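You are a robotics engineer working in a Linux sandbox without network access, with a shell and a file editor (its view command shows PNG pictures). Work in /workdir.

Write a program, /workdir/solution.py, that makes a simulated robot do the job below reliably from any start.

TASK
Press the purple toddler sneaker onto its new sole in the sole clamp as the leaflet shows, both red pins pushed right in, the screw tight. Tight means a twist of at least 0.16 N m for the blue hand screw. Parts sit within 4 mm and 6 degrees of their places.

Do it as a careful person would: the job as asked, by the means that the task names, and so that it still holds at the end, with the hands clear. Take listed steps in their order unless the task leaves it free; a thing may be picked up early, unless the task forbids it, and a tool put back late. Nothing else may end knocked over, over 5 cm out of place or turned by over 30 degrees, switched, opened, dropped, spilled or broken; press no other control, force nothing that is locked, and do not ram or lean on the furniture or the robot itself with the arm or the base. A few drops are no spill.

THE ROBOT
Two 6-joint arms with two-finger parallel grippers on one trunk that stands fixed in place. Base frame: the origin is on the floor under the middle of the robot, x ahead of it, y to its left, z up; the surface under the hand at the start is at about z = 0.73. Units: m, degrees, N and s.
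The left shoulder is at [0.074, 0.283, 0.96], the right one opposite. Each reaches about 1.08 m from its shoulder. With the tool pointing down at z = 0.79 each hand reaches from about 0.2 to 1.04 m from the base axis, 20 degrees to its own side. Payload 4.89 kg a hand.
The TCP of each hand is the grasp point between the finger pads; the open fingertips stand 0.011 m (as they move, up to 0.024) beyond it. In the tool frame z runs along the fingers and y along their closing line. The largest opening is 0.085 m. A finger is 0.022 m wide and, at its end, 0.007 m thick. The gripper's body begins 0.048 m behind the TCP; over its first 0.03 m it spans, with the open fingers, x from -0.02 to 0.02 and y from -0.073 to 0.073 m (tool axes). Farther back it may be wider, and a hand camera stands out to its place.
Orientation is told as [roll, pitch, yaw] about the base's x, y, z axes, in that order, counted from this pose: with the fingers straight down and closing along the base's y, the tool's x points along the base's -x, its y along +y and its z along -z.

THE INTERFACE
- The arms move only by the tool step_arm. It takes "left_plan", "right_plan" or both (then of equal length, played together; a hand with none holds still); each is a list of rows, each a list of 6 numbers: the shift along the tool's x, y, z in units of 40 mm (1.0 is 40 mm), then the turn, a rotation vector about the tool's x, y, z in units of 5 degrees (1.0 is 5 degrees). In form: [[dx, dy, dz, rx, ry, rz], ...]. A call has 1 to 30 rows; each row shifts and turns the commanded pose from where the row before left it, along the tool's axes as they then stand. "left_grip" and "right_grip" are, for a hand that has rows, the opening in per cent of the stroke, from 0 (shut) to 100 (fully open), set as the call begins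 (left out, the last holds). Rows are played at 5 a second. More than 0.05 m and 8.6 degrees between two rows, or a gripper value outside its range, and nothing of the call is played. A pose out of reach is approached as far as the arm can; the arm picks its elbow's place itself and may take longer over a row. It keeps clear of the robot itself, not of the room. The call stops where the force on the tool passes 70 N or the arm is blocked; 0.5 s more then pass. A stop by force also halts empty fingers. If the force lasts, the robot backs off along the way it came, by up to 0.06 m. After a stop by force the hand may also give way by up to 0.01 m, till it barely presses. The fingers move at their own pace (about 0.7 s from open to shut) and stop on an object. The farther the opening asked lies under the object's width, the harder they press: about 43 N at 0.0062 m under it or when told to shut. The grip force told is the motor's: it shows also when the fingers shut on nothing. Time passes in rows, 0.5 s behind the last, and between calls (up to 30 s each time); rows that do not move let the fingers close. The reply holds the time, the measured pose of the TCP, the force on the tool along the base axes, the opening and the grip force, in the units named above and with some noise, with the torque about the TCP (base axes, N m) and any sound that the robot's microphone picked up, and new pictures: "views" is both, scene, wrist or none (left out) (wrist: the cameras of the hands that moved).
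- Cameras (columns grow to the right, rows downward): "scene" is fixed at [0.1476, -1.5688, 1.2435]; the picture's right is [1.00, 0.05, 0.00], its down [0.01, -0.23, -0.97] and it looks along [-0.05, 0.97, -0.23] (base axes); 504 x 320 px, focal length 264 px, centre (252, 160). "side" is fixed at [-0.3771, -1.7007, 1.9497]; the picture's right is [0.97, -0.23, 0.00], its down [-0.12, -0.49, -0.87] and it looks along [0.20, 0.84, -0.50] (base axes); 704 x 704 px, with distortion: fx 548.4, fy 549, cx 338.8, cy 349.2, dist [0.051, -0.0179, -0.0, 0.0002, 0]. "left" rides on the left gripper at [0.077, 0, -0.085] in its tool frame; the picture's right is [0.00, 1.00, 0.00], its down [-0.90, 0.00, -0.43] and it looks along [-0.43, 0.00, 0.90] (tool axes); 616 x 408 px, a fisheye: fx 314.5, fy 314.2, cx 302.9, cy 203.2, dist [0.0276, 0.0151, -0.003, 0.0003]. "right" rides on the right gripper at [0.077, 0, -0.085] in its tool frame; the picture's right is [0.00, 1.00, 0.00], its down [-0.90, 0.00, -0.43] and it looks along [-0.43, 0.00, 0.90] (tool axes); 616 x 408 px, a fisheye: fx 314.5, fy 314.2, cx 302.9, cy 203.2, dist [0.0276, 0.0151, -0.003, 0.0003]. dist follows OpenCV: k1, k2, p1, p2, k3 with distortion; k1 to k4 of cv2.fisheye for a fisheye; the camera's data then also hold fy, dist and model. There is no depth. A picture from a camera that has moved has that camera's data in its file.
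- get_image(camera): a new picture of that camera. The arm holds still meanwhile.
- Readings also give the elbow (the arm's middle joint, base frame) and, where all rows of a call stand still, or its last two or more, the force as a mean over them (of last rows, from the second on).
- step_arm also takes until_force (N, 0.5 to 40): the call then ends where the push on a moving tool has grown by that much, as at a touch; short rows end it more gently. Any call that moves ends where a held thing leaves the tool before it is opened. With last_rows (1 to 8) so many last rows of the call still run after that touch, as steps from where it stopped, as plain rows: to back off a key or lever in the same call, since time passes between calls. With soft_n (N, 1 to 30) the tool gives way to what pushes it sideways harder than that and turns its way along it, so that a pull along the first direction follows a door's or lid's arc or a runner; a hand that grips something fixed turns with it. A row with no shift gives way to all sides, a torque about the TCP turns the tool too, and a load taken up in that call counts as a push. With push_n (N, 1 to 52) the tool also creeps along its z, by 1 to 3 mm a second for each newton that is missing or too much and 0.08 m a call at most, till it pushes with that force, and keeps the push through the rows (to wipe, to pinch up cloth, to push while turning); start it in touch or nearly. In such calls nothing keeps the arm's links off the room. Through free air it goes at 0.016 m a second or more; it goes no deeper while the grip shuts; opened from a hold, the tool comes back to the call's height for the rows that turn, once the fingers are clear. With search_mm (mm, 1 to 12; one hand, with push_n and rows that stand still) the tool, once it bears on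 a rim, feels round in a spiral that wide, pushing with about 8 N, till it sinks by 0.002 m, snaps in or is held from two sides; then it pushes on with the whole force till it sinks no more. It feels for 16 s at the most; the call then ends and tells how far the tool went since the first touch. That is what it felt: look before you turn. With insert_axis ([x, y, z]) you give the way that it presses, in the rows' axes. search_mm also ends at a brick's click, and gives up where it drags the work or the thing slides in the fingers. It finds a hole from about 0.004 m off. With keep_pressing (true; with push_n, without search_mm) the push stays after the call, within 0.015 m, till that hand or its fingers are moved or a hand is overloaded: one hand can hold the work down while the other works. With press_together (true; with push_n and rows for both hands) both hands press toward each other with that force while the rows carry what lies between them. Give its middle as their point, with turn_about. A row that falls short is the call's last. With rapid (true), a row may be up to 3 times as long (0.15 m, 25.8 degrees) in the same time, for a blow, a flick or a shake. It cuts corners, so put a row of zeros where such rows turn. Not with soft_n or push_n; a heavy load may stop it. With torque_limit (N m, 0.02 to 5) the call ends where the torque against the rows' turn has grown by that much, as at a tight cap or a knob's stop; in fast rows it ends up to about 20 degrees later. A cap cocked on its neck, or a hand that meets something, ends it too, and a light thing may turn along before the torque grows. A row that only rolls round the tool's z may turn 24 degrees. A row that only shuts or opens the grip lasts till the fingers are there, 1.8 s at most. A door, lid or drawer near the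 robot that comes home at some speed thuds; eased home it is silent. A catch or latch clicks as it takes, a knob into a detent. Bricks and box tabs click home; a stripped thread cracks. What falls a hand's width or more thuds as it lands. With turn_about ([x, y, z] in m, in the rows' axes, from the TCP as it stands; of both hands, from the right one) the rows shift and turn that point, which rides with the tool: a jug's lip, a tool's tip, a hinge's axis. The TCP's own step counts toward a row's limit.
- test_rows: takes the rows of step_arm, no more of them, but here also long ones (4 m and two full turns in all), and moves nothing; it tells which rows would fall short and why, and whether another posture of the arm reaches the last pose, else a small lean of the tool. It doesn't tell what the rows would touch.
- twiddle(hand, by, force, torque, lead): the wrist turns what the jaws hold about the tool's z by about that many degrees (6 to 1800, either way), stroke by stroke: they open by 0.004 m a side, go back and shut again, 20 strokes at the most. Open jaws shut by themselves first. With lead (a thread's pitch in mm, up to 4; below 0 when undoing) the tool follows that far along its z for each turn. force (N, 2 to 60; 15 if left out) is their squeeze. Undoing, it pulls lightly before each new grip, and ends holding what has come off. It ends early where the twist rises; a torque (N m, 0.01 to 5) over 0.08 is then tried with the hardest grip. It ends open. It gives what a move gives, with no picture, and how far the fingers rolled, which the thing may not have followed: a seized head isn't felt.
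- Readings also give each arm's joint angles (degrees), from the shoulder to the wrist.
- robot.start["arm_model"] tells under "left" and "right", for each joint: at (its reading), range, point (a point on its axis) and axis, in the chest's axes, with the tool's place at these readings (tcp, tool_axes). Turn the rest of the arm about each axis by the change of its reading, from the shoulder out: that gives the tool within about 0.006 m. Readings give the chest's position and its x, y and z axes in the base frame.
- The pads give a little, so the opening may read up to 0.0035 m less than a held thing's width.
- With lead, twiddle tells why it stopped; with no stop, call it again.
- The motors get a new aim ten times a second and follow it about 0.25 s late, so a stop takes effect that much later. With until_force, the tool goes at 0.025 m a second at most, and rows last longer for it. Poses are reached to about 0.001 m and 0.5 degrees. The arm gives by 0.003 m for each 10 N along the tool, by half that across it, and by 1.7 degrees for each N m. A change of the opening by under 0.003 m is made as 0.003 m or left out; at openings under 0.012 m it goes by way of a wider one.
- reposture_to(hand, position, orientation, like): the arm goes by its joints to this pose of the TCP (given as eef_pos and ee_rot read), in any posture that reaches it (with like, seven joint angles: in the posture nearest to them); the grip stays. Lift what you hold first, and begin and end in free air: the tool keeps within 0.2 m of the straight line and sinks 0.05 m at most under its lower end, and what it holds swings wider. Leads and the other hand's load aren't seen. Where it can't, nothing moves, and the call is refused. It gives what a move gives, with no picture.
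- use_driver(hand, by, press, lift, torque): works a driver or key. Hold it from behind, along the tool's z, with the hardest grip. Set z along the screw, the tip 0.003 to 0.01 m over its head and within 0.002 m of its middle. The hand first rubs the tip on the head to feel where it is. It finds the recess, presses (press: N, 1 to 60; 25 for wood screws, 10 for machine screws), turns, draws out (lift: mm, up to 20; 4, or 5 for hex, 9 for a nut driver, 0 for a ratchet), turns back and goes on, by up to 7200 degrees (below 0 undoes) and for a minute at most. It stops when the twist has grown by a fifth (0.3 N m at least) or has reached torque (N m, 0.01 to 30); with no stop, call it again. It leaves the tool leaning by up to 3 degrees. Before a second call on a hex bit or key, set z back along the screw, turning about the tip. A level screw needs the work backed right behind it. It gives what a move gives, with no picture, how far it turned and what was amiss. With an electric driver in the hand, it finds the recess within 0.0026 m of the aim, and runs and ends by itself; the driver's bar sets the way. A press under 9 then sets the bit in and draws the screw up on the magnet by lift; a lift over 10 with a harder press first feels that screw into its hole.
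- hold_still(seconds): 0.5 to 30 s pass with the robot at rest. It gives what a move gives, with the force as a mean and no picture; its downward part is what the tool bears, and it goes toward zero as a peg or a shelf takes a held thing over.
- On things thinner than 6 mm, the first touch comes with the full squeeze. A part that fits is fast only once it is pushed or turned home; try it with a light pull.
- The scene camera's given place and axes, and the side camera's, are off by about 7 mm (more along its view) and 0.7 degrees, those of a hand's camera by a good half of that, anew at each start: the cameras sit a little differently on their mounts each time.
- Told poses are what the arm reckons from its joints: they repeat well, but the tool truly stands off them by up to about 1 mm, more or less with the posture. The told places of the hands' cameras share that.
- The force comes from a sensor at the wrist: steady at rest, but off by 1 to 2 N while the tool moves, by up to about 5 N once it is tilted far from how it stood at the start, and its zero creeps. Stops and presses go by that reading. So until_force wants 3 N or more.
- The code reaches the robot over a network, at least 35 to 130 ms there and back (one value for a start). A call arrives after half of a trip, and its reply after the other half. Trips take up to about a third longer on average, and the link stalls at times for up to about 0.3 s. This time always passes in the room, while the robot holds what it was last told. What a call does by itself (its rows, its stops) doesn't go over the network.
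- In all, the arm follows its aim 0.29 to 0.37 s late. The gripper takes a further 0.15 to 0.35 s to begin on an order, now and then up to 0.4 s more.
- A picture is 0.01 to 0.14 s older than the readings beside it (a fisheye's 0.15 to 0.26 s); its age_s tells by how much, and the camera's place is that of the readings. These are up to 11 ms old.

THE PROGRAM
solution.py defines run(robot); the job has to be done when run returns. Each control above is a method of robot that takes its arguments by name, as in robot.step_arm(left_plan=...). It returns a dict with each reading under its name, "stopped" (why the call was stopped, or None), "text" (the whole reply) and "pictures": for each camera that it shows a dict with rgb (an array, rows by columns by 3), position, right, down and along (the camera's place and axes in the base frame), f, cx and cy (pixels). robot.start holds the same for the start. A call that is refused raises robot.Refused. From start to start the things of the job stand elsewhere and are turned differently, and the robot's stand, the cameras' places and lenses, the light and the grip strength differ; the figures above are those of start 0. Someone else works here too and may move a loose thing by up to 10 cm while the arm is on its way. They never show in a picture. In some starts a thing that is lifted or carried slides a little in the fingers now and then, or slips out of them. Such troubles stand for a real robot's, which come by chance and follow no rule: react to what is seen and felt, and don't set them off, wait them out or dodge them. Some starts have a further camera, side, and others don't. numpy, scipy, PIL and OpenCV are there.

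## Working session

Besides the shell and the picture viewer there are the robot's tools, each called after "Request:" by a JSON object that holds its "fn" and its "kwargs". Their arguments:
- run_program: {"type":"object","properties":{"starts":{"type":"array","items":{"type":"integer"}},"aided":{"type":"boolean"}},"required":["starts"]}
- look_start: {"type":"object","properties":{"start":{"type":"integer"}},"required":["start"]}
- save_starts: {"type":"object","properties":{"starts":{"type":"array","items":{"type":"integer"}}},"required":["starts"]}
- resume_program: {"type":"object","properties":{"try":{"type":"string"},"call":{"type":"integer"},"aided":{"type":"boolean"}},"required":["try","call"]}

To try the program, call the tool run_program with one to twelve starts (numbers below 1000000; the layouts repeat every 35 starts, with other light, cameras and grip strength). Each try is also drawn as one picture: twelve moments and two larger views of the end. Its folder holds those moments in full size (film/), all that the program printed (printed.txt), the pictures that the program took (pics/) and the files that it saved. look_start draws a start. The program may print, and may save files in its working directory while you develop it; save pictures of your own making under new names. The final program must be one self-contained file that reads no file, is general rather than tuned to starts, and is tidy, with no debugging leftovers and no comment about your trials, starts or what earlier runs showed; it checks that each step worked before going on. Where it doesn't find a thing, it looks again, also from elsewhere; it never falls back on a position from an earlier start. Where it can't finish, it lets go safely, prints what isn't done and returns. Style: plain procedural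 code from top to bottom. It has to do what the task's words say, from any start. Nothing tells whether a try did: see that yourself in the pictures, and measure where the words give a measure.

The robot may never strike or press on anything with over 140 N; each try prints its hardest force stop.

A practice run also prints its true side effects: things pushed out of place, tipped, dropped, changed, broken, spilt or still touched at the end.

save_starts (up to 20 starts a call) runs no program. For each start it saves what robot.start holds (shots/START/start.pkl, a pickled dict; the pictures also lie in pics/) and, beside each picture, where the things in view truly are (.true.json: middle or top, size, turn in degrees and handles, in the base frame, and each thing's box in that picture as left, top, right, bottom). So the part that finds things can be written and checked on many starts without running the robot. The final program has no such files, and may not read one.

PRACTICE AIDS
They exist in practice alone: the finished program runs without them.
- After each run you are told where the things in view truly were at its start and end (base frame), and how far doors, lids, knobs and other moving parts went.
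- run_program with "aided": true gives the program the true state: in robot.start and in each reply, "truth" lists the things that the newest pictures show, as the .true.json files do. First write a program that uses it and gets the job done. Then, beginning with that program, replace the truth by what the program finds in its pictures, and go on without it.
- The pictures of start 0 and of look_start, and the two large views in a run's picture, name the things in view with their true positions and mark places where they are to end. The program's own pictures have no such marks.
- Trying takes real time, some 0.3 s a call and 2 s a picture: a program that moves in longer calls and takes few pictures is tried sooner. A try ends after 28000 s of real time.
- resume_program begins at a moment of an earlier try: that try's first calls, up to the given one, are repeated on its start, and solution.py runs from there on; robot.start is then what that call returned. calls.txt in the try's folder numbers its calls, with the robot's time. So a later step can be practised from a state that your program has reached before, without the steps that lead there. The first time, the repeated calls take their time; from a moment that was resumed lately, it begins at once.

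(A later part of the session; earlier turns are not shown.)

```bash
cd /workdir && cat src/00_head.py src/05_shapes.py src/10_arm.py
```

```text
"""Presses the sneaker onto its sole: pad, sole, sneaker, block, beam, two pins, hand screw.

Lengths are in millimetres and angles in degrees; a pose is a 4 x 4 matrix in the base frame.
"""
import itertools

import cv2
import numpy as np
from scipy.interpolate import CubicSpline
from scipy.optimize import least_squares
from scipy.spatial import cKDTree
from scipy.spatial.transform import Rotation

HANDS = ("left", "right")
SIDE = {"left": 1.0, "right": -1.0}
OPEN = 85.0
GAPS = (12.0, 6.0)  # how much wider than a thing the fingers open: as a rule, and where room is short

state = {}  # the robot, its newest readings, the calibration and the bench's height
world = {}  # the pose of each thing as it was last seen
load = {}  # the thing that is held: its name, the hand, its pose in the tool's frame and how it is gripped


class Setback(Exception):
    """A step did not work; it may be tried again after a new look."""


class Failure(Exception):
    """A step did not work though it was tried again and again."""


# ---------------------------------------------------------------- poses

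def shift(x=0.0, y=0.0, z=0.0):
    pose = np.eye(4)
    pose[:3, 3] = x, y, z
    return pose


def turn(x=0.0, y=0.0, z=0.0):
    pose = np.eye(4)
    pose[:3, :3] = cv2.Rodrigues(np.radians([float(x), float(y), float(z)]))[0]
    return pose


def inverse(pose):
    out = np.eye(4)
    out[:3, :3] = pose[:3, :3].T
    out[:3, 3] = -pose[:3, 3] @ pose[:3, :3]
    return out


def apply(pose, points):
    return np.asarray(points, float) @ pose[:3, :3].T + pose[:3, 3]


def rotvec(pose):
    return Rotation.from_matrix(pose[:3, :3]).as_rotvec(degrees=True)


def length(vectors):
    return np.linalg.norm(vectors, axis=-1)


def unit(vectors):
    return vectors / (length(vectors)[..., None] + 1e-12)


def best_of(options):
    return max(options, key=lambda option: option[0])


def nudged(pose, move, spin=(0, 0, 0)):
    """The pose shifted along the base's axes and turned about them at its own origin."""
    out = turn(*spin) @ pose
    out[:3, 3] = pose[:3, 3] + move
    return out


def apart(a, b):
    """Distance and angle between two poses."""
    return length(a[:3, 3] - b[:3, 3]), length(rotvec(inverse(a) @ b))


def between(a, b, share):
    return nudged(a, share * (b[:3, 3] - a[:3, 3]), share * rotvec(b @ inverse(a)))


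def pointing_down(x, y, z, yaw=0.0, lean=0.0):
    """A tool pose whose fingers point down, then lean away from the robot."""
    return shift(x, y, z) @ turn(y=-lean) @ turn(z=yaw) @ turn(y=180)


# ---------------------------------------------------------------- the shapes of things

def loft(rings, colour="grey", hollow=False):
    """A closed body through rings of points: its triangles, and points along its edges and on its skin.

    A hollow body is a mark on another one: it has edges but hides nothing.
    """
    rings = np.array(rings, float)
    grid = np.concatenate([0 * rings[:1] + rings[0].mean(0), rings, 0 * rings[:1] + rings[-1].mean(0)])
    a, b, c, d = grid[:-1], np.roll(grid, -1, 1)[:-1], np.roll(grid, -1, 1)[1:], grid[1:]
    area = np.cross(c - a, d - b) / 2
    normal = unit(area) * np.sign((area * a).sum())
    start, end, one, other = (np.concatenate([around, along]).reshape(-1, 3) for around, along in (
        (a[1:], a[1:-1]), (b[1:], d[1:-1]), (normal[:-1], np.roll(normal, 1, 1)[1:-1]), (normal[1:], normal[1:-1])))
    gone = np.r_[0, np.cumsum(length(end - start))]
    share, edge = np.modf(np.interp(np.arange(0.7, gone[-1] - 0.1, 1.5), gone, np.arange(len(gone))))
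    edge = edge.astype(int)
    covered = np.cumsum(length(area))
    face = np.searchsorted(covered, np.arange(0, 0 if hollow else covered[-1], max(12, covered[-1] / 6000)))
    s, t = np.random.default_rng(0).random((2, len(face), 1))
    a, b, c, d, normal = (part.reshape(-1, 3) for part in (a, b, c, d, normal))
    triangles = np.concatenate([np.stack([a, b, c], 1), np.stack([a, c, d], 1)])
    solid = (length(np.cross(triangles[:, 1] - triangles[:, 0], triangles[:, 2] - triangles[:, 0])) > 0.01) & (not hollow)
    return {"triangles": triangles[solid], "edge": start[edge] + share[:, None] * (end - start)[edge],
            "along": unit(end - start)[edge], "sides": np.stack([one, other], 1)[edge],
            "skin": (1 - t) * (a[face] + s * (b - a)[face]) + t * (d[face] + s * (c - d)[face]),
            "normal": normal[face], "colour": np.array([colour] * len(face), str)}


def prism(outline, low, high, colour="grey", pose=np.eye(4), hollow=False):
    return loft([apply(pose, [(x, y, z) for x, y in outline]) for z in (low, high)], colour, hollow)


def box(x, y, z, colour="grey"):
    return prism([(x[0], y[0]), (x[1], y[0]), (x[1], y[1]), (x[0], y[1])], *z, colour)


def circle(radius, x=0.0, y=0.0, count=16):
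    angles = np.linspace(0, 2 * np.pi, count, endpoint=False)
    return np.c_[x + radius * np.cos(angles), y + radius * np.sin(angles)]


def turned(profile, colour="grey", pose=np.eye(4)):
    return loft([apply(pose, [(x, y, z) for x, y in circle(radius, count=12)]) for z, radius in profile], colour)


def mark(outline, z, pose=np.eye(4)):
    return prism(outline, z, z + 0.02, pose=pose, hollow=True)


def joined(*bodies):
    shape = {key: np.concatenate([body[key] for body in bodies]) for key in bodies[0]}
    points = np.concatenate([shape["edge"], shape["skin"]])
    shape["cloud"] = points[np.unique(np.round(points / 4), axis=0, return_index=True)[1]]
    return shape


def loop(corners, count):
    """Points of the smooth closed curve through these corners, and the way it runs at each."""
    corners = np.array(corners + corners[:1])
    curve = CubicSpline(np.r_[0, np.cumsum(length(np.diff(corners, axis=0)))], corners, bc_type="periodic")
    steps = np.linspace(0, curve.x[-1], count, endpoint=False)
    return curve(steps), unit(curve(steps, 1))


def footprint(inset=0.0):
    """The outline that pad and sole share, toe along x."""
    points, along = loop(FOOTPRINT, 72)
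    return points + inset * along[:, ::-1] * [1, -1]


def sole_body():
    body = prism(footprint(), 0.3, 9.8, "yellow")
    body["colour"][body["normal"][:, 2] < -0.9] = "grey"
    return body


def sneaker_body():
    rings = []
    for x, middle, half, arch, top in SNEAKER:
        side = [(half * np.cos(angle), arch * np.sin(angle)) for angle in np.linspace(0, np.arcsin(min(top / arch, 0.99)), 7)]
        rings.append([(x, middle + y, z) for y, z in side] + [(x, middle - y, z) for y, z in side[::-1]])
    body = loft(rings, "purple")
    body["colour"][(body["skin"][:, 0] < -5) & (body["normal"][:, 2] > 0.5)] = "grey"
    body["colour"][(cKDTree(footprint()).query(body["skin"][:, :2])[0] > 7) & (body["normal"][:, 2] < -0.9)] = "pale"
    return body


def sneaker_collar():
    points, along = loop(COLLAR, 30)
    out = unit(np.cross(along, (0, 0, 1)))
    rings = points[:, None] + circle(2.2, count=8) @ np.stack([out, np.cross(out, along)], 1)
    return loft([*rings, rings[0]])


def clamp_post(end):
    x = (109.7 * end, 131.1 * end)
    cheek = [(12.6, 124.5), (18, 124.5), (18, 146.2), (19.5, 151.6), (15.8, 153.2), (12.6, 145.4)]
    return [box(x, (-18, 18), (16, 124.5)), box((131.7 * end, 136.1 * end), (-17.7, 17.7), (16, 139.7)),
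            *(prism([(y * side, z) for y, z in cheek], *x, pose=turn(z=90) @ turn(x=90)) for side in (-1, 1)),
            *(mark(circle(3.5), 18, shift(120.6 * end, 0, 135.5) @ turn(x=90 * side)) for side in (-1, 1))]


FOOTPRINT = [(-89.2, 0), (-86, 12), (-78, 21), (-66, 25.5), (-50, 25.2), (-30, 23.5), (-12, 22.6), (0, 25), (18, 30.5),
             (40, 33.7), (60, 30.5), (78.6, 20.4), (88.4, 4), (82, -11), (69, -22), (54.4, -29.2), (36, -32.2), (14, -31),
             (-5.6, -28.2), (-25.6, -27), (-48, -25.8), (-65, -25), (-78.3, -21), (-86.2, -11.8)]
SNEAKER = [(-87.5, 0, 4, 30, 30), (-84, -0.3, 14.5, 57, 50.7), (-78, -0.3, 21, 73, 51.3), (-70, 0, 24.5, 83, 48.5),
           (-60, 0, 25, 92, 43.5), (-45, -1, 25, 94, 40.5), (-30, -2.3, 25, 91, 42.8), (-15, -3.5, 24.7, 76, 49.7),
           (0, -2.6, 26.2, 66, 56.5), (15, -1.5, 30, 52, 50), (30, -0.4, 32, 47, 45.5), (45, 0.2, 32, 37, 35.5),
           (60, 1, 29, 33, 32), (72, 2, 22.7, 30, 30), (80, 2.8, 16.5, 25, 25), (85, 3.8, 9.5, 20, 20),
           (88, 3.6, 2, 12, 12)]
COLLAR = [(-82.9, 1.2, 53.8), (-78.2, 10.8, 52.9), (-62.8, 18.4, 45.8), (-44.2, 19.7, 41.4), (-28, 17.3, 45.3),
          (-10, 11, 52.8), (-0.5, -1.7, 52.8), (-9.2, -16.5, 52), (-28.4, -21.7, 45.7), (-45, -21, 41),
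          (-62.8, -18.8, 46.2), (-78.2, -10.8, 53.7)]
SCREW = [(-65.3, 4.5), (-44.5, 4.5), (-44.5, 5.4), (-24.3, 5.4), (-24.3, 11), (-19.3, 11), (-19.3, 7.2), (-7, 7.2)]
PEGS = [(-63, 30), (-63, -29), (37, 38), (37, -37), (-93, 0), (93, 4)]
STADIUM = [(x + 12.6 * np.sign(x), y) for x, y in circle(13.4, count=48)[1::2]]
SHAPES = {
    "clamp": joined(box((-141.7, 141.7), (-51.7, 51.7), (1, 15.4)), *clamp_post(1), *clamp_post(-1),
                    mark(footprint(1.1), 16.7), mark(footprint(-1.5), 16.7),
                    *(turned([(16, 2.5), (39, 2.5), (44, 1.2)], pose=shift(*peg)) for peg in PEGS)),
    "stand": joined(box((-29.7, 29.7), (-19.7, 19.7), (0, 43.5), "wood"), mark(circle(7.25), 43.5)),
    "leaflet": joined(prism([(-96, 0), (-94, 0), (40, 265), (38, 265)], -210, 210, pose=turn(z=90) @ turn(x=90)),
                      box((-210, 210), (-94, 96), (0, 2))),
    "brush": joined(box((-42, 42), (-13, 13), (11, 21), "wood"), box((-38, 38), (-11, 11), (0, 11))),
    "pad": joined(prism(footprint(0.1), 0.7, 9.9, "tan")),
    "sole": joined(sole_body(), mark(footprint(3.2), 9.8)),
    "sneaker": joined(sneaker_body(), sneaker_collar()),
    "block": joined(prism(STADIUM, 1.2, 68.8, "wood")),
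    "beam": joined(box((-131, 131), (-12, 12), (0.4, 21.9)),
                   prism(circle(12.4, count=6), 22, 31, "yellow", shift(-41) @ turn(z=30)), mark(circle(6, -41), 31),
                   *(mark(circle(3.6), 12, shift(120.3 * end, 0, 11) @ turn(x=90 * side))
                     for end in (-1, 1) for side in (-1, 1))),
    "pin": joined(box((-17.7, -0.3), (-13.5, 13.5), (-8.2, 8.2), "red"),
                  turned([(0, 2.9), (42.3, 2.9), (46.8, 1.8)], pose=turn(y=90))),
    "screw": joined(box((-6.7, 6.7), (-27.2, 27.2), (-6.8, 6.8), "blue"), turned(SCREW)),
}


# ---------------------------------------------------------------- the arms

def measure_arm(start, hand):
    """Base point and link lengths of an arm, from the robot's own model."""
    model = start["arm_model"][hand]
    point, axis = 1000 * np.array(model["point"]), np.array(model["axis"])
    return {"base": point[0] + 1000 * np.array(start["chest position"]),
            "upper": length(np.cross(point[3] - point[1], axis[1])),
            "fore": length(np.cross(point[4] - point[3], axis[1])),
            "offset": (point[5] - point[0]) @ axis[1],
            "wrist": abs((point[6] - point[5]) @ axis[5]),
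            "tool": abs((1000 * np.array(model["tcp"]) - point[5]) @ axis[6])}


def joints_for(hand, pose, bend=12.0):
    """Joint angles for a tool pose, elbow up and bent by at least that much, or None."""
    arm, sign = state["arm"][hand], -SIDE[hand]
    wrist = pose[:3, 3] - arm["tool"] * pose[:3, 2] - arm["base"]
    radius = np.hypot(wrist[0], wrist[1])
    if radius < 330:
        return None
    pan = np.arctan2(wrist[1], wrist[0]) - np.arcsin(arm["offset"] / radius)
    ahead, left = np.array([np.cos(pan), np.sin(pan), 0]), np.array([-np.sin(pan), np.cos(pan), 0])
    link = unit(np.array([0, 0, pose[:3, 2] @ ahead]) - pose[2, 2] * ahead)
    end = wrist - arm["wrist"] * link
    cosine = ((end @ ahead) ** 2 + end[2] ** 2 - arm["upper"] ** 2 - arm["fore"] ** 2) / (2 * arm["upper"] * arm["fore"])
    if abs(cosine) > 1:
        return None
    elbow = np.arccos(cosine)
    lift = np.arctan2(end @ ahead, end[2]) - np.arctan2(arm["fore"] * np.sin(elbow), arm["upper"] + arm["fore"] * cosine)
    joints = np.degrees([sign * pan, lift, elbow, lift + elbow + np.arctan2(link[2], link @ ahead),
                         np.arccos(np.clip(sign * pose[:3, 2] @ left, -1, 1)),
                         sign * np.arctan2(link @ pose[:3, 1], -link @ pose[:3, 0])])
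    inside = (joints > [-60, -40, bend, 10, 28, -174]) & (joints < [70, 105, 150, 255, 152, 174])
    return joints if inside.all() else None


def links_at(hand, joints):
    """The tool's pose, and the elbow and the three wrist joints as points."""
    arm, sign = state["arm"][hand], -SIDE[hand]
    elbow = shift(*arm["base"]) @ turn(z=sign * joints[0]) @ turn(y=joints[1]) @ shift(z=arm["upper"])
    first = elbow @ turn(y=joints[2]) @ shift(z=arm["fore"])
    second = first @ shift(y=arm["offset"]) @ turn(y=-joints[3])
    third = second @ shift(x=arm["wrist"]) @ turn(x=sign * (90 - joints[4]))
    tool = third @ turn(y=180) @ turn(z=sign * joints[5]) @ shift(z=arm["tool"])
    return tool, np.array([pose[:3, 3] for pose in (elbow, first, second, third)])


def other_hand(hand):
    return HANDS[1 - HANDS.index(hand)]


def joints_now(hand):
    return np.delete(state["reply"][hand + "_joint angles"], 2)


def tool_now(hand):
    pose = shift(*1000 * np.array(state["reply"][hand + "_eef_pos"]))
    pose[:3, :3] = Rotation.from_euler("xyz", state["reply"][hand + "_ee_rot"], degrees=True).as_matrix()
    return pose @ turn(y=180)


def opening(hand):
    return 1000 * state["reply"][hand + "_gripper_width"]


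def force(hand):
    reply = state["reply"]
    return np.array(reply.get(hand + "_mean force", reply[hand + "_ft_force"]))


def play(hand, poses, width=None, rest=0, **options):
    """Takes the tool through these poses, one row each, and then rests for some rows."""
    rows, last = [], state["aim"][hand]
    for pose in poses:
        step = inverse(last) @ pose
        rows.append(np.r_[step[:3, 3] / 40, rotvec(step) / 5].tolist())
        last = pose
    rows += [[0.0] * 6] * rest
    if width is not None:
        options[hand + "_grip"] = float(np.clip(100 * width / OPEN, 0, 100))
    for first in range(0, len(rows), 30):
        try:
            state["reply"] = state["robot"].step_arm(**{hand + "_plan": rows[first:first + 30]}, **options)
        except state["robot"].Refused as refusal:
            raise Setback(str(refusal)) from refusal
        if state["reply"]["stopped"]:
            break
    state["aim"][hand] = tool_now(hand) if state["reply"]["stopped"] else last
    if load.get("hand") == hand:
        world[load["name"]] = tool_now(hand) @ load["pose"]
    return state["reply"]["stopped"]


def straight(a, b, pace):
    """Poses on the straight way from a to b, at most that many millimetres apart."""
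    distance, angle = apart(a, b)
    count = int(max(distance / pace, angle / min(pace, 7.0))) + 1
    return [between(a, b, (i + 1) / count) for i in range(count)]


def swing(hand, start, goal, pace):
    """Poses on the way between two sets of joint angles, with a soft start and end."""
    dense = [links_at(hand, joints)[0] for joints in np.linspace(start, goal, int(abs(goal - start).max() * 4) + 9)]
    steps = np.array([apart(a, b) for a, b in zip(dense, dense[1:])])
    gone = np.r_[0, np.cumsum(np.maximum(steps[:, 0] / pace, steps[:, 1] / 7.5))]
    count = int(gone[-1]) + 3
    speed = np.minimum(1, np.minimum(np.arange(1, count + 1), np.arange(count, 0, -1)) / 3)
    marks = np.searchsorted(gone, gone[-1] * np.cumsum(speed) / speed.sum() - 1e-9)
    return [dense[i] for i in marks]
```

```bash
cd /workdir && cat src/50_plan.py
```

```text
# ---------------------------------------------------------------- planning

# Where each thing may be gripped: a frame whose y is the closing line, the width there, how far the
# fingertips may pass the frame's origin, and what speaks against that grip.
FLAT_GRIPS = [(shift(x, y, 5) @ turn(z=yaw), width, 4, cost) for x, y, yaw, width, cost in (
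    (-24, -1.6, -2, 52, 0), (-36, -1, -2, 52, 1), (-52, 0, -1, 52, 3), (-70, 0, 0, 51, 5), (38, 0.7, 0, 66.5, 3), (52, 0.9, 0, 66, 5))]
GRIPS = {"pad": FLAT_GRIPS,
         "sole": FLAT_GRIPS,
         "sneaker": [(shift(-17, -2.2, 20) @ turn(z=-2), 56, 14, 0), (shift(-32, -1.2, 20) @ turn(z=-2), 56, 14, 2),
                     (shift(36, 0, 10), 64, 8, 3), (shift(-17, -2.2, 30) @ turn(z=-2), 54, 10, 4), (shift(-62, 0, 30), 52, 10, 8),
                     *((shift(x, 0, height / 2) @ turn(x=90), height, 12, 4) for x, height in ((52, 38), (-44, 45)))],
         "block": [*((shift(z=z), 27, 10, 0) for z in (10, 60)), *((shift(z=z) @ turn(z=90), 52, 12, 3) for z in (15, 28, 42, 55)),
                   *((shift(x, 0, 35) @ turn(x=90), 70, 10, 5) for x in (-10, 10))],
         "beam": [*((shift(x, 0, 11) @ turn(x=roll), 24 - roll / 45, 9, abs(x) / 15 + roll / 30) for x in (-3, 15, 35, 60, -75) for roll in (0, 90)),
                  (shift(-41, 0, 28) @ turn(z=90), 22, 3.5, 8)],
         "pin": [(shift(-15), 28, 8, 0), (shift(-9), 28, 8, 1), (shift(-15) @ turn(x=90), 18, 10, 2),
                 *((shift(-9, y) @ turn(z=90), 18, 8, 4) for y in (-17, 17))],
         "screw": [*((turn(x=angle), 56, 8, abs(angle) / 4) for angle in (0, -20, 20)), (shift(z=-38), 11, 8, 8),
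                   *((shift(y=y) @ turn(x=90), 14, 8, 3) for y in (-27, -24, 24, 27))]}
# The turns after which a thing looks the same with another side up.
FLIPS = {"pin": [turn(x=180)], "screw": [turn(z=180)], "block": [shift(z=70) @ turn(x=180)]}
SOFT = ("pad", "sole", "sneaker")
SKEWS = [(yaw, 0) for yaw in (0, 5, -5, 9, -9)] + [(0, roll) for roll in (8, -8, 16, -16)]
SAG = 9.0  # how far a load is taken to hang lower than it was seen
LEVERS = np.array([17, 17, 13, 8, 7, 3])  # how far a degree of each joint moves the hand at most
CORNERS = np.array(list(itertools.product((0, 1), repeat=3)))


def obstacles(*but, more=((0, 0, 0),)):
    return cKDTree(np.concatenate([more] + [apply(pose, shape_of(name)["cloud"])
                                            for name, pose in world.items() if name not in but]))


def arm_balls(hand, joints):
    """The tool's pose, and the middles and radii of balls that hold the arm from the elbow on."""
    tool, arm = links_at(hand, joints)
    middles = [np.linspace(a, b, 6) for a, b in zip(arm, [*arm[1:], apply(tool, (0, 0, -140))])]
    return tool, np.concatenate(middles), np.linspace(75, 45, 24)


def arm_cloud(hand, margin=0.0, joints=None, width=None):
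    """Points all round an arm and its hand, by default as they stand."""
    tool, middles, radii = arm_balls(hand, joints_now(hand) if joints is None else joints)
    ways, boxes = np.array(list(itertools.product(np.linspace(-1, 1, 5), repeat=3))), hand_boxes(width or opening(hand))
    on_arm = middles[:, None] + (radii[:, None, None] + margin) * unit(ways[(ways % 1 == 0).all(1)])
    on_hand = apply(tool, boxes.mean(1)[:, None] + (np.diff(boxes, axis=1) / 2 + margin) * ways)
    return np.concatenate([*on_arm, *on_hand])


def room(hand, joints, width, things, carried=None):
    """How far the arm, the hand and what it carries (points in the tool's frame) stay off the bench and the things."""
    if joints is None:
        return -1.0
    (tool, middles, radii), boxes = arm_balls(hand, joints), hand_boxes(width)
    near = apply(inverse(tool), things.data)
    near = near[(near[:, 2] < 50) & (abs(near[:, 1]) < 100) & (abs(near[:, 0] - 20) < 105)]
    gaps = length(np.maximum(0, np.maximum(boxes[:, :1] - near, near - boxes[:, 1:])))
    heights = apply(tool, np.delete(boxes, (0, 3), 0)[:, CORNERS, (0, 1, 2)])[..., 2] - state["bench"]
    arm_gaps = np.minimum(things.query(middles, distance_upper_bound=100)[0], middles[:, 2] - state["bench"]) - radii
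    least = min(gaps.min(initial=25), heights.min(), arm_gaps.min())
    if carried is not None:
        points = apply(tool, carried) - (0, 0, SAG)
        least = min(least, things.query(points, distance_upper_bound=25)[0].min(), points[:, 2].min() - state["bench"])
    return least


def effort(hand, way):
    """What speaks against a way for a load: its length, the more so where it is high or near the bench's edge."""
    joints = np.concatenate([np.linspace(a, b, 5) for a, b in zip(way, way[1:])])
    points = apply(inverse(world["clamp"]), [links_at(hand, angles)[0][:3, 3] for angles in joints])
    risk = 1 + (points[:, 2] / 80) ** 2 + np.maximum(0, abs(points[:, 1] + 110) - 60) / 30
    return (length(np.diff(points, axis=0)) + length(np.diff(joints, axis=0))) @ (risk[1:] + risk[:-1]) + 100 * len(way)


def route(hand, start, goal, width, things, carried):
    """Joint angles to swing through from start to goal without touching anything, or None."""
    def clear(a, b):
        share, sweep = 0.0, abs(b - a) @ LEVERS + 1
        while share < 1:
            gap = room(hand, a + share * (b - a), width, things, carried)
            if gap < min(15, *(least + 0.1 * abs(a + share * (b - a) - end) @ LEVERS for end, least in ends)):
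                return False
            share += max(gap, 5) / sweep
        return True

    def jolted(joints, size, rise):
        tool = links_at(hand, joints)[0]
        step = chance.random() * chance.normal((np.clip(730 - tool[0, 3], -70, 20), 0, rise, 0, 0, 0), size * np.repeat([70, 8], 3))
        return joints_for(hand, nudged(tool, step[:3], step[3:]), bend=8)

    def shortened(way):
        if len(way) < 3:
            return way
        last = next((i for i in range(len(way) - 1, 1, -1) if clear(way[0], way[i])), 1)
        return way[:1] + shortened(way[last:])

    def improved(way):
        for _ in range(0 if carried is None else 400):
            first = chance.integers(len(way) - 1)
            last = min(first + chance.choice([1, 2, 2, 2, 3]), len(way) - 1)
            joints = jolted(chance.dirichlet(np.ones(last - first + 1)) @ way[first:last + 1], chance.random(), 0)
            if joints is not None and effort(hand, [way[first], joints, way[last]]) < effort(hand, way[first:last + 1]) - 20:
                if room(hand, joints, width, things, carried) > 15 and clear(joints, way[last]) and clear(joints, way[first]):
                    way = way[:first + 1] + [joints] + way[last:]
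        return way

    chance, trees = state["chance"], ([[start]], [[goal]])
    ends = [(end, min(0.7 * gap, gap - 2)) for end in (start, goal) for gap in [room(hand, end, width, things, carried)]]
    if clear(start, goal):
        return improved([start, goal])
    for attempt in range(3000):
        growing, other = trees[attempt % 2], trees[1 - attempt % 2]
        way = growing[int(len(growing) * chance.random() ** 2)]
        joints = jolted(way[-1], min(1, 0.3 + attempt / 60), 90)
        if joints is not None and clear(way[-1], joints):
            growing.append(way + [joints])
            for rest in other[:1] + other[1:][-2:]:
                if clear(joints, rest[-1]):
                    return improved(shortened((growing[-1] + rest[::-1])[::1 - 2 * (attempt % 2)]))
    return None


def raised(hand, pose, height):
    """A tool pose that much higher, and drawn back as far as the arm's reach demands."""
    poses = [nudged(pose, (-back * height, 0, height)) for back in (0, 0.15, 0.3, 0.6)]
    return next((pose for pose in poses if joints_for(hand, pose, bend=6) is not None), poses[-1])


def way_out(hand, pose, width, things, distance=55):
    """The room on the best straight way by which open fingers leave this pose, and the pose at its end."""
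    best = -1.0, None
    for angle in np.radians([0, 25, -25, 50, -50, 80, -80]):
        poses = [pose @ shift(gone * np.sin(angle), 0, -gone * np.cos(angle)) for gone in np.linspace(distance, 8, 5)]
        if joints_for(hand, poses[0]) is not None:
            gaps = [room(hand, joints_for(hand, step), width, things) for step in poses]
            least = min(min(gaps), gaps[0] / 2)
            if least > best[0] + 1:
                best = least, poses[0]
            if least > 4:
                break
    return best


def grips_on(name, pose, every):
    """The ways to take a thing from the bench, or every so many of them, as tool poses in the thing's frame.

    The fingers may come a little askew ("take"); the thing then lines up as they shut ("grip").
    """
    for (frame, width, depth, cost), lean, flip in itertools.product(GRIPS[kind_of(name)], range(-180, 180, 10 * every), (0, 180)):
        grip = frame @ turn(y=lean) @ turn(z=flip) @ turn(y=180)
        tool = pose @ grip
        if tool[2, 2] > -0.45 or abs(tool[2, 1]) > 0.5:
            continue
        for yaw, roll in SKEWS[::every ** 2]:
            take = nudged(tool, 0, roll * np.cross(tool[:3, 1], (0, 0, 1)) + (0, 0, yaw))
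            across, closing, down = abs(take[2, :3])
            ahead = 7 * take[2, 0] * down
            lowest = take[2, 3] - (11 - abs(ahead)) * across - (width / 2 + 10) * closing
            passing = min(depth, (lowest - state["bench"] - 1.5) / down)
            if passing - width / 2 * np.radians(abs(roll)) > -2:
                back = shift(ahead, 0, passing - finger_reach(width))
                yield {"take": inverse(pose) @ take @ back, "grip": grip @ back, "width": width,
                       "cost": cost + (depth - passing) / 3 + abs(yaw) / 4 + abs(roll) / 3}


def stretch(hand, pose):
    """What speaks against a tool pose for the arm: a lean, and joints near their ends."""
    joints = joints_for(hand, pose, bend=16)
    if joints is None or abs(joints[5]) > 172:
        return np.inf
    return 2 * (1 + pose[2, 2]) + max(0, 32 - joints[2]) / 8 + max(0, abs(joints[5]) - 160) / 10


def crowding(hand, pose, width, things):
    """What speaks against a tool pose for lack of room."""
    gap = room(hand, joints_for(hand, pose), width, things)
    return max(0, 12 / (gap - 1) - 1.8) if gap > 2.5 else np.inf


def repeating(pose):
    """What speaks against a tool pose for being much like those that were tried on this part before."""
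    return sum(max(0, 4 - max(apart(pose, tried)) / 6) for tried in state["tried"])


def takes_of(name, pose, every=1):
    """The ways in which either hand has the reach and the room to take a thing at this pose."""
    others, takes = obstacles(name), []
    for hand, plan in itertools.product(HANDS, grips_on(name, pose, every)):
        cost = plan["cost"] + stretch(hand, pose @ plan["take"]) + max(0, -SIDE[hand] * pose[1, 3]) / 150
        if cost < np.inf:
            cost += repeating(pose @ plan["take"])
            for gap in GAPS:
                crowded = crowding(hand, pose @ plan["take"], plan["width"] + gap, others) + GAPS[0] - gap
                if crowded < np.inf:
                    takes.append({**plan, "cost": cost + crowded, "hand": hand, "gap": gap})
                    break
    return takes


def can_take(name, pose, take, everything):
    """Whether the open fingers get round the thing without touching it."""
    hand, start, width = take["hand"], pose @ take["take"], take["width"] + take["gap"]
    if "free" not in take:
        take["free"] = room(hand, joints_for(hand, start), width, everything) > 1.2 and way_out(hand, start, width, everything)[0] > 1.2
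    return take["free"]


def best_transfer(name, pose, takes, goals, way):
    """The best of these takes, with the goal to which it brings the thing in along the way, or None."""
    others, everything, best = obstacles(name), obstacles(name, more=apply(pose, shape_of(name)["cloud"])), None
    pairs = [(take["cost"] + stretch(take["hand"], goal @ take["grip"]), take, goal) for take in takes for goal in goals]
    for cost, take, goal in sorted(pairs, key=lambda pair: pair[0]):
        hand, end, wide, limit = take["hand"], goal @ take["grip"], take["width"] + GAPS[0], best["cost"] if best else np.inf
        if cost >= limit:
            break
        cost += stretch(hand, nudged(end, way)) / 2 + 2 * (room(hand, joints_for(hand, end), take["width"], others) < 0.5)
        cost += max(crowding(hand, nudged(end, share * way), wide, others) for share in (0, 0.6, 1.3))
        if cost < limit and can_take(name, pose, take, everything) and way_out(hand, end, wide, others)[0] > 1.5:
            best = {**take, "cost": cost, "goal": goal}
    return best


def free_spots(name, rest=None):
    """Poses on the bench in front of the clamp where the thing would lie clear of the others, the roomiest first."""
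    others, spots = obstacles(name), []
    for x, y, yaw in itertools.product(range(-300, 301, 50), range(-210, -60, 35), range(0, 360, 45)):
        pose = world["clamp"] @ shift(x, y) @ turn(z=yaw) @ (rests_of(name)[0] if rest is None else rest)
        points = apply(pose, shape_of(name)["cloud"][::4])
        gap = min(40, others.query(points, distance_upper_bound=40)[0].min())
        if gap > 10 and apply(inverse(world["clamp"]), points)[:, 1].min() > -262:
            spots.append((apart(pose, world[name])[0] / 10 + abs(x) / 20 + abs(y + 130) / 10 - gap, pose))
    sides = [shift(), *FLIPS.get(kind_of(name), [])]
    return [pose @ side for _, pose in sorted(spots, key=lambda spot: spot[0]) for side in sides]


def best_detour(name, takes, goals, way):
    """The best transfer to a free spot from which the thing can be taken again and brought to a goal, or None."""
    plans, spots = [], free_spots(name)[:90]
    for spot in spots:
        upright = [take for take in takes if spot[2, :3] @ take["grip"][:3, 2] < -0.3]
        first = upright and best_transfer(name, world[name], upright, [spot], np.array([0, 0, 30.0]))
        second = first and best_transfer(name, spot, takes_of(name, spot), goals, way)
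        if second:
            plans.append({**first, "cost": first["cost"] + second["cost"]})
        if len(plans) == 6:
            break
    return min(plans, key=lambda plan: plan["cost"], default=None)


def best_removal(name, takes):
    """The best transfer that takes a thing out of a corner to a free spot, the same side up, or None."""
    rest = max(tumbles(name, 0), key=lambda rest: rest[2, :3] @ world[name][2, :3])
    spots = [spot for spot in free_spots(name, rest)[:40] if apart(middle(name, spot), middle(name, world[name]))[0] > 80]
    return best_transfer(name, world[name], takes, spots[:12], np.array([0, 0, 30.0]))


def meeting(name, first, second):
    """A pose in the air at which the second grip can take a thing over from the first, or None."""
    left, right = (plan["grip"] for plan in sorted((first, second), key=lambda plan: plan["hand"]))
    up, side = -unit(left[:3, 2] + right[:3, 2]), unit(right[:3, 2] - left[:3, 2])
    frame = shift(*(left[:3, 3] + right[:3, 3]) / 2)
    frame[:3, :3] = np.c_[np.cross(side, up), side, up]
    others, cloud = obstacles(name), shape_of(name)["cloud"]
    for height, lean in itertools.product((130, 180, 230), (0, 25, 50)):
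        pose = shift(*apply(world["clamp"], (0, -150, height))) @ turn(y=-lean) @ inverse(frame)
        joints = {plan["hand"]: joints_for(plan["hand"], pose @ plan["grip"]) for plan in (first, second)}
        if all(room(plan["hand"], joints[plan["hand"]], OPEN, others, apply(inverse(plan["grip"]), cloud)) > 20 for plan in (first, second)):
            for one, other in ((first, second), (second, first)):
                arm, width = arm_cloud(other["hand"], 8, joints[other["hand"]], other["width"]), one["width"] + GAPS[0]
                things = obstacles(name, more=np.concatenate([arm, apply(pose, cloud)]))
                if room(one["hand"], joints[one["hand"]], width, things) < 2 or way_out(one["hand"], pose @ one["grip"], width, things)[0] < 2:
                    return None
            return pose
    return None


def best_handover(name, takes):
    """The best way to turn a thing right side up: one hand takes it, the other takes it over and lays it down."""
    everything = obstacles()
    firsts = [take for take in sorted(takes, key=lambda take: take["cost"])[::len(takes) // 300 + 1]
              if name in ROLLS and can_take(name, world[name], take, everything)]
    for spot in free_spots(name)[:40:8] if firsts else []:
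        seconds = [take for take in takes_of(name, spot) if np.allclose(take["take"], take["grip"])]
        pairs = [(first["cost"] + second["cost"], first, second) for first in firsts for second in seconds
                 if first["hand"] != second["hand"] and abs(first["grip"][:3, 2] @ second["grip"][:3, 2]) < 0.45
                 and length(first["grip"][:3, 3] - second["grip"][:3, 3]) > 50]
        for _, first, second in sorted(pairs, key=lambda pair: pair[0])[::len(pairs) // 300 + 1]:
            pose = meeting(name, first, second)
            if pose is not None:
                return {**first, "goal": spot, "meeting": pose, "second": second}
    return None


def awkwardness(name, pose):
    """What speaks against a pose for a thing that is to be taken."""
    cloud = apply(pose, shape_of(name)["cloud"][::3])
    astray = np.maximum(0, abs(apply(inverse(world["clamp"]), cloud.mean(0))[:2] - (0, -80)) - (330, 110)).sum()
    return astray / 3 - min(30, np.percentile(obstacles(name).query(cloud)[0], 20)) / 2 - min(25, 5 * len(takes_of(name, pose, 3)))


def contacts(cloud, angle):
    """Where to meet a thing to push it this way, as frames that head along x, with their costs, the best first."""
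    frame = shift(*cloud[:, :2].mean(0), max(cloud[:, 2].min(), state["bench"])) @ turn(z=angle)
    local, found = apply(inverse(frame), cloud), []
    for aside, height in itertools.product(range(-120, 121, 10), (2.5, 20, 35)):
        met = local[(abs(local[:, 1] - aside) < 12) & (local[:, 2] > height - 2)]
        if ((abs(met[:, 1] - aside) < 4) & (met[:, 2] > height + 1.5)).any():
            contact = frame @ shift(met[:, 0].min(), aside, height)
            found.append((abs(aside) / 8 + height / 8 + 3 * repeating(contact), contact))
    return sorted(found, key=lambda contact: contact[0])[:12]


def pushes(hand, contact, everything, others):
    """The pushes for which the shut fingers have the reach and the room: how far the thing goes, their start and their end."""
    def free(pose, things):
        return all(room(hand, joints_for(hand, raised(hand, pose, height)), 0, things) > 2.5 for height in (0, 20, 45))

    for lean, yaw in itertools.product(range(0, 61, 15), (0, 90, 180, 270)):
        tips = nudged(contact @ turn(z=yaw) @ turn(y=180), (0, 0, lean / 6), (0, -lean, 0)) @ shift(z=-finger_reach(0))
        starts = (nudged(tips, -back * contact[:3, 0]) for back in (16, 26, 42))
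        start = next((start for start in starts if free(start, everything)), None)
        for gone in range(0, 211, 30):
            end = nudged(tips, (gone - 10) * contact[:3, 0])
            if start is None or not free(end, others):
                break
            if gone:
                yield gone, start, end


def best_shove(name):
    """The hand that can push a thing to where it is easier to take, and its poses before and after the push."""
    cloud, others, everything = apply(world[name], shape_of(name)["cloud"]), obstacles(name), obstacles()
    hand, limit, best = HANDS[int(cloud[:, 1].mean() < 0)], awkwardness(name, world[name]) + 12, None
    for angle in range(0, 360, 15):
        ahead, outcomes = turn(z=angle)[:3, 0], {}
        touches = [others.count_neighbors(cKDTree(cloud[::2] + gone * ahead), 3) for gone in range(0, 211, 10)]
        for cost, contact in contacts(cloud, angle):
            for gone, start, end in pushes(hand, contact, everything, others):
                if gone not in outcomes:
                    outcomes[gone] = (awkwardness(name, nudged(world[name], gone * ahead)) + gone / 12
                                      + np.sqrt(max(touches[:gone // 10 + 1]) - touches[0]))
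                if cost + outcomes[gone] < limit:
                    limit, best = cost + outcomes[gone], (contact, start, end)
            if outcomes:
                break
    if best is None:
        raise Setback("neither hand can get at the %s" % name)
    state["tried"].append(best[0])
    return hand, best[1], best[2]
```

```bash
cd /workdir && cat src/60_moves.py
```

```text
# ---------------------------------------------------------------- moving and looking

# Views of the bench: x, y to the hand's own side, height over the bench, yaw and lean.
SURVEY = [(700, 270, 250, 0, -12), (780, 60, 250, 0, 8), (800, 280, 240, 80, 0), (950, 280, 240, 0, 22),
          (820, 230, 240, -80, 0), (940, 280, 230, -150, 22), (700, 200, 200, -150, 0)]


def look(hand):
    play(hand, [], rest=1, views="wrist")
    return make_view(hand, state["reply"]["pictures"][hand])


def slide(hand, pose, pace, **options):
    """A straight move that may touch something; gives why it stopped, if it did."""
    return play(hand, straight(state["aim"][hand], pose, pace), **options)


def fly(hand, poses):
    """A move through free air, which has to arrive. A load is carried gently, since it may have shifted."""
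    for _ in range(3):
        if play(hand, poses, **({"until_force": 10} if load.get("hand") == hand else {})):
            raise Setback(state["reply"]["stopped"])
        off = max(apart(tool_now(hand), poses[-1]))
        state["aim"][hand] = between(poses[-1], tool_now(hand), 0.25 if off < 2 else 1)
        if off < 2:
            return
        poses = straight(tool_now(hand), poses[-1], 8)
    raise Setback("the %s hand did not get where it was sent" % hand)


def move(hand, pose, pace=10.0):
    if joints_for(hand, pose, bend=0) is None:
        raise Setback("the %s hand cannot reach that far" % hand)
    fly(hand, straight(state["aim"][hand], pose, pace))


def travel(hand, pose, width=None):
    """Takes a hand, and what it holds, round the other arm and the things on the bench to a pose.

    Fingers that are to shut do so at once; they open only on arrival.
    """
    name, goal = load.get("hand") == hand and load["name"], joints_for(hand, pose, bend=6)
    if width is not None and width < opening(hand) - 2:
        play(hand, [], width, rest=3)
    carried = apply(load["pose"], shape_of(name)["cloud"][::2]) if name else None
    things = obstacles(name, more=arm_cloud(other_hand(hand)))
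    way = goal is not None and route(hand, joints_now(hand), goal, opening(hand), things, carried)
    if not way:
        raise Setback("there is no free way for the %s hand" % hand)
    fly(hand, [pose for a, b in zip(way, way[1:]) for pose in swing(hand, a, b, 22 if name else 32)])
    if width is not None and width > opening(hand) + 2:
        play(hand, [], width, rest=5)


def park(hand):
    pose = pointing_down(520, SIDE[hand] * 480, state["bench"] + 290)
    if max(apart(tool_now(hand), pose)) > 10:
        travel(hand, pose)


def survey(hand):
    park(other_hand(hand))
    views = []
    for x, y, height, yaw, lean in SURVEY:
        travel(hand, pointing_down(x, SIDE[hand] * y, state["bench"] + height, -SIDE[hand] * yaw, lean), OPEN)
        views.append(look(hand))
    return views


def whole_bench():
    y = world["clamp"][1, 3] if "clamp" in world else 0
    return (560, 1220), (y - 450, y + 620), (0, 360)


def learn_the_bench():
    """Calibrates the cameras and finds the clamp, the parts and what else stands in the way."""
    views = survey("right") + survey("left")
    calibrate(views)
    state["model view"] = {view["hand"]: view for view in views}
    state["hue"] = {hand: bench_hue([view for view in views if view["hand"] == hand]) for hand in HANDS}
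    for name in ("clamp", "leaflet", "stand", "brush", *PLACES):
        score, pose = search(name, views, whole_bench()[:2] + ((-150, -30) if name == "leaflet" else (0, 360),))
        note("found", name, score)
        if score > (0.22 if name in PLACES else 0.13):
            world[name] = pose
    if "clamp" not in world:
        raise Setback("the clamp was not found")


def views_of(point):
    """Pictures of a place from three sides."""
    hand, views = HANDS[int(point[1] < 0)], []
    park(other_hand(hand))
    for yaw in sorted((-100, 0, 100), reverse=bool(SIDE[hand] * joints_now(hand)[5] > 0)):
        poses = [pointing_down(*point[:2], state["bench"], yaw, lean) @ shift(0, 0, -distance)
                 for lean in (0, 15, 30, 45) for distance in (220, 180, 280)]
        for pose in [pose for pose in poses if room(hand, joints_for(hand, pose), OPEN, obstacles()) > 20][:1]:
            travel(hand, pose, OPEN)
            views.append(look(hand))
    return views


def review(names, views):
    """Sees whether those of these parts that the views show have been knocked away, and where to."""
    def well_seen(pose):
        return colour_share(name, pose, good_views(name, pose, views, 3))[0] > 1.5

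    for name in names:
        if well_seen(world[name]):
            stay = judged(name, world[name], views, (0.7, 0.7, 0.5, 0, 0, 0.3))[0]
            score, pose = judged(name, world[name], views, ON_BENCH)
            if max(stay, score) < 0.25:
                score, pose = search_thoroughly(name, views, around(pose[:3, 3], 150))
            if score > max(0.3, 1.3 * stay) and well_seen(pose):
                note("moved", name, stay, score, diff(world[name], pose), tru(name))
                world[name] = pose


def find(name):
    """Looks for a thing round the place where it was last seen, then all over the bench."""
    last, score = world.pop(name, None), 0.0
    if last is not None:
        views = views_of(last[:3, 3])
        score, pose = search_thoroughly(name, views, around(last[:3, 3], 180))
    if score < 0.27:
        views = survey("right") + survey("left")
        score, pose = search_thoroughly(name, views, whole_bench())
    note("find", name, score, None if pose is None else (*pose[:3, 3], *rotvec(pose)), tru(name))
    if score < 0.22:
        raise Setback("the %s was not found" % name)
    others = [other for other in PLACES if other in world]
    world[name] = pose
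    review(others, views)


def watch(hand, points):
    """Points the free hand's camera at these points, from where it sees most of them."""
    other, options = other_hand(hand), []
    things, model = obstacles(more=arm_cloud(other, 25)), state["model view"][hand]
    for distance, aside, lean in itertools.product((170, 220, 280, 350), (30, 40, 50, 60, 70), (25, 40, 55)):
        pose = shift(*points.mean(0)) @ turn(z=-SIDE[hand] * aside) @ pointing_down(0, 0, 0, 0, lean) @ shift(z=-distance)
        if room(hand, joints_for(hand, pose), OPEN, things) > 20:
            view = {**model, "told": pose @ inverse(model["tools"][hand][0]) @ model["told"],
                    "tools": {hand: (pose, OPEN), other: (tool_now(other), opening(other))}}
            seen = in_sight(view, points, {"clamp": world["clamp"]}).mean()
            options.append((seen ** 2 * (150 + aside + lean) / (distance + 100), pose))
    if not options:
        raise Setback("the %s hand has no place to watch from" % hand)
    travel(hand, best_of(options)[1], OPEN)


def both_views(name):
    """A picture from each hand, with the camera's place corrected by what this part goes into."""
    anchor, views = "beam" if name == "screw" else "clamp", [look(hand) for hand in HANDS]
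    for view in views:
        seen, agreement = fit(anchor, world[anchor], [view], (1.2, 1.2, 1.2, 0.15, 0.15, 0.2))
        if agreement > 0.3:
            view["told"] = world[anchor] @ inverse(seen) @ view["told"]
    return views


# ---------------------------------------------------------------- taking and putting

# How far beside its place a part is offered, attempt by attempt: along the clamp, and across that.
ASIDES = [(0, 0), (0, 0), (-1, -1), (1, 1), (1, -1), (-1, 1), (0, -2), (0, 2)]
# How far a load may have sunk in the fingers, and swung about their closing line.
SLIPS = [(sink, 0) for sink in (0, 4, 8, 13)] + [(2, side * angle) for angle in (12, 24, 36, 50, 65, 80) for side in (-1, 1)]


def squashed(tool, share):
    """What squeezing to this share of its width does to a soft thing between the fingers."""
    return tool @ np.diag([1, share, 1, 1]) @ inverse(tool)


def holding(hand):
    return state["reply"][hand + "_finger_force"] > 0.8 and opening(hand) > 4


def follow_load(views, guesses=None, shares=None, spread=(3, 1.5, 3, 1.5, 4, 2)):
    """Sees how the load lies in the fingers; it may have sunk or swung in them since the last look."""
    name, tool = load["name"], tool_now(load["hand"])
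    if not holding(load["hand"]):
        raise Setback("the %s is not in the fingers" % name)
    pads, fits = tool @ shift(z=finger_reach(load["width"]) - 6), []
    guesses = guesses or [shift(z=-sink) @ pads @ turn(y=angle) @ inverse(pads) @ world[name] for sink, angle in SLIPS]
    for guess, share in itertools.product(guesses, shares or [load["share"]]):
        pose, agreement = fit(name, squashed(tool, share) @ guess, views, spread, pads)
        fits.append((score_of(name, pose, views, agreement) + 0.02 * (guess is guesses[0]), share, pose))
    score, load["share"], pose = best_of(fits)
    pose = squashed(tool, 1 / load["share"]) @ pose
    note("  load", score, load["share"], diff(world[name], pose), opening(load["hand"]))
    if score < 0.07 * len(views) + 0.02:
        raise Setback("the %s cannot be made out in the fingers" % name)
    world[name], load["pose"] = pose, inverse(tool) @ pose


def tool_for(pose):
    """The tool pose that puts the load at this pose."""
    return pose @ inverse(load["pose"])


def check_before_taking(name, view):
    """Makes sure that the thing and its neighbours are still where they were seen; gives its exact pose."""
    for other in PLACES:
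        if other in world and other != name and not in_place(other) and apart(world[other], world[name])[0] < 220:
            seen, share = colour_share(other, world[other], [view])
            if seen > 0.6 and share < 0.3:
                score, pose = search(other, [view], around(world[other][:3, 3], 130))
                note("neighbour", other, seen, share, score)
                if score > 0.3:
                    world[other] = pose
    score, pose = judged(name, world[name], [view], ON_BENCH)
    rival, elsewhere = search(name, [view], around(pose[:3, 3], 120))
    note("pick", name, view["hand"], score, diff(world[name], pose), rival, tru(name))
    if score < 0.17 or (rival > score + 0.03 and 6 < apart(middle(name, pose), middle(name, elsewhere))[0]):
        raise Setback("the %s is no longer where it was" % name)
    return pose


def shut(hand, width):
    """Shuts the fingers on something that wide."""
    play(hand, [], width - 11 if width > 23 else 0, rest=6)
    note("  shut", width, opening(hand), state["reply"][hand + "_finger_force"], force(hand))


def take_up(name, plan):
    """Makes the thing that the fingers have shut on the load, and sees how it has lined up in them."""
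    hand, pose, share = plan["hand"], world[name], opening(plan["hand"]) / plan["width"]
    load.update(name=name, hand=hand, pose=inverse(plan["grip"]), width=plan["width"], share=1.0, origin=load.get("origin", pose))
    world[name] = tool_now(hand) @ load["pose"]
    follow_load([look(hand)], [world[name], pose], [share - 0.02, share, share + 0.02] if name in SOFT else None,
                (1.5, 1.5, 0.5, 1, 1, 2))


def pick(name, plan):
    """Takes a thing and lifts it a little."""
    hand, width, spread = plan["hand"], plan["width"], plan["width"] + plan["gap"]
    park(other_hand(hand))
    hover = inverse(world[name]) @ way_out(hand, world[name] @ plan["take"], spread, obstacles())[1]
    travel(hand, world[name] @ hover, spread)
    pose = world[name] = check_before_taking(name, look(hand))
    if room(hand, joints_for(hand, pose @ plan["take"], bend=6), spread, obstacles(name)) < 0.3:
        raise Setback("there is no room for the fingers beside the %s" % name)
    move(hand, pose @ hover)
    touched = slide(hand, pose @ plan["take"], 4, until_force=6)
    score = judged(name, pose, [look(hand)], (1, 1, 0, 0, 0, 1))[0]
    note("  between", score, touched, force(hand))
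    if touched or score < 0.08:
        slide(hand, pose @ hover, 6)
        raise Setback("the fingers did not get round the %s" % name)
    shut(hand, width)
    take_up(name, plan)
    move(hand, raised(hand, state["aim"][hand], 30), 6)


def draw_away(hand, name, width):
    """Opens the fingers round a thing that wide and draws them away from it."""
    width += GAPS[int(room(hand, joints_now(hand), width + GAPS[0], obstacles(name)) < 1)]
    play(hand, [], width, rest=5)
    away = way_out(hand, state["aim"][hand], width, obstacles(more=arm_cloud(other_hand(hand))))[1]
    move(hand, state["aim"][hand] @ shift(z=-30) if away is None else away, 8)


def let_go():
    hand, name, width = load["hand"], load["name"], load["width"]
    load.clear()
    draw_away(hand, name, width)


def hand_over(pose, plan):
    """Passes the load to the other hand, in the air."""
    name, giver, taker, width = load["name"], load["hand"], plan["hand"], plan["width"] + GAPS[0]
    travel(giver, tool_for(pose))
    away = way_out(taker, pose @ plan["grip"], width, obstacles(more=arm_cloud(giver, 5)))[1]
    travel(taker, away, width)
    follow_load([look(hand) for hand in HANDS])
    move(giver, tool_for(pose), 3)
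    if not slide(taker, pose @ plan["grip"], 4, until_force=4):
        shut(taker, plan["width"])
    if not holding(taker):
        draw_away(taker, name, plan["width"])
        raise Setback("the %s hand did not get hold of the %s" % (taker, name))
    width, load["hand"] = load["width"], taker
    load["pose"] = inverse(plan["grip"])
    draw_away(giver, name, width)
    take_up(name, plan)
    park(giver)


def shove(name):
    """Pushes a thing away from what it touches or leans on."""
    hand, start, end = best_shove(name)
    note("shove", name, hand, start[:3, 3], end[:3, 3] - start[:3, 3])
    park(other_hand(hand))
    travel(hand, raised(hand, start, 45), 0)
    if not slide(hand, start, 4, until_force=5):
        slide(hand, end, 3, until_force=12)
        note("  shoved", bool(state["reply"]["stopped"]), tool_now(hand)[:3, 3] - start[:3, 3], force(hand))
        slide(hand, nudged(state["aim"][hand], 4 * unit(start[:3, 3] - end[:3, 3])), 3)
    slide(hand, raised(hand, state["aim"][hand], 45), 6, until_force=12)


def lay_down(spots, height=30):
    """Puts the load on the first of these spots for which the hand has the reach and the room."""
    hand, things = load["hand"], obstacles(load["name"])
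    spot = next((spot for spot in spots if min(room(hand, joints_for(hand, tool_for(nudged(spot, (0, 0, z)))),
                                                    load["width"] + GAPS[0], things) for z in (0, height)) > 2), spots[-1])
    travel(hand, raised(hand, tool_for(spot), height))
    lower(tool_for(spot))
    let_go()


def lower(end):
    """Lowers the load till it bears on something."""
    hand = load["hand"]
    if not slide(hand, nudged(end, (0, 0, 4)), 2.5, until_force=5):
        slide(hand, nudged(end, (0, 0, -4)), 0.8, until_force=3)


def ease_in(end, along):
    """Lowers the beam into its pockets, working it to and fro where its ends pass the end walls."""
    hand = load["hand"]
    if not slide(hand, nudged(end, (0, 0, 16)), 2.5, until_force=6):
        play(hand, [nudged(end, 2 * np.sin(row * np.pi / 4) * along + (0, 0, 15.5 - 0.4 * row)) for row in range(17)])
        lower(end)


def push_in(end, inward):
    """Feeds a pin into its hole, and on till its head meets the post."""
    hand = load["hand"]
    if not slide(hand, nudged(end, -43 * inward), 1.5, until_force=6) and not slide(hand, end, 2.5, until_force=38):
        note("  friction", force(hand), tool_now(hand)[:3, 3] - end[:3, 3])
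        slide(hand, nudged(end, 14 * inward), 0.8, until_force=12)


def insert(goal, way):
    """Brings the load to its goal along the way, under the eye of the other hand, and lets go only once it is there."""
    name, hand, along = load["name"], load["hand"], world["clamp"][:3, 0]
    travel(hand, tool_for(nudged(goal, way + 12 * unit(way))))
    watch(other_hand(hand), np.concatenate([some_points(name, nudged(goal, share * way)) for share in (0, 1)]))
    follow_load(both_views(name))
    move(hand, tool_for(nudged(goal, way)))
    for aside in ASIDES:
        follow_load(both_views(name))
        end = tool_for(nudged(goal, aside @ np.array([along, np.cross(along, unit(way))])))
        if min(room(hand, joints_for(hand, nudged(end, share * way), bend=0), load["width"], obstacles(name)) for share in (0.7, 1)) <= 0:
            raise Setback("the %s has shifted too far in the fingers" % name)
        move(hand, nudged(end, way))
        if kind_of(name) == "pin":
            push_in(end, -unit(way))
        elif name == "beam":
            ease_in(end, along)
        else:
            lower(end)
        note("  down", bool(state["reply"]["stopped"]), tool_now(hand)[:3, 3] - end[:3, 3], force(hand))
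        follow_load(both_views(name))
        off = (middle(name, world[name]) - middle(name, goal))[:3, 3]
        note("  seated", diff(goal, world[name]))
        short, beside = {"pin": (28, 5), "screw": (12, 4)}.get(kind_of(name), (3.5, 3))
        if off @ unit(way) < short and length(np.cross(off, unit(way))) < beside:
            let_go()
            return inspect(name, goal)
        slide(hand, nudged(end, way), 4)
    raise Setback("the %s does not go in" % name)


def inspect(name, goal):
    """Sees where a part has come to rest."""
    views = both_views(name)
    score, pose = best_of(judged(name, guess, views, (2, 2, 2, 2, 2, 2)) for guess in (goal, world[name]))
    note("  after", score, diff(goal, pose), tru(name))
    if score < 0.2:
        raise Setback("the %s is not where it was put" % name)
    world[name] = pose
```

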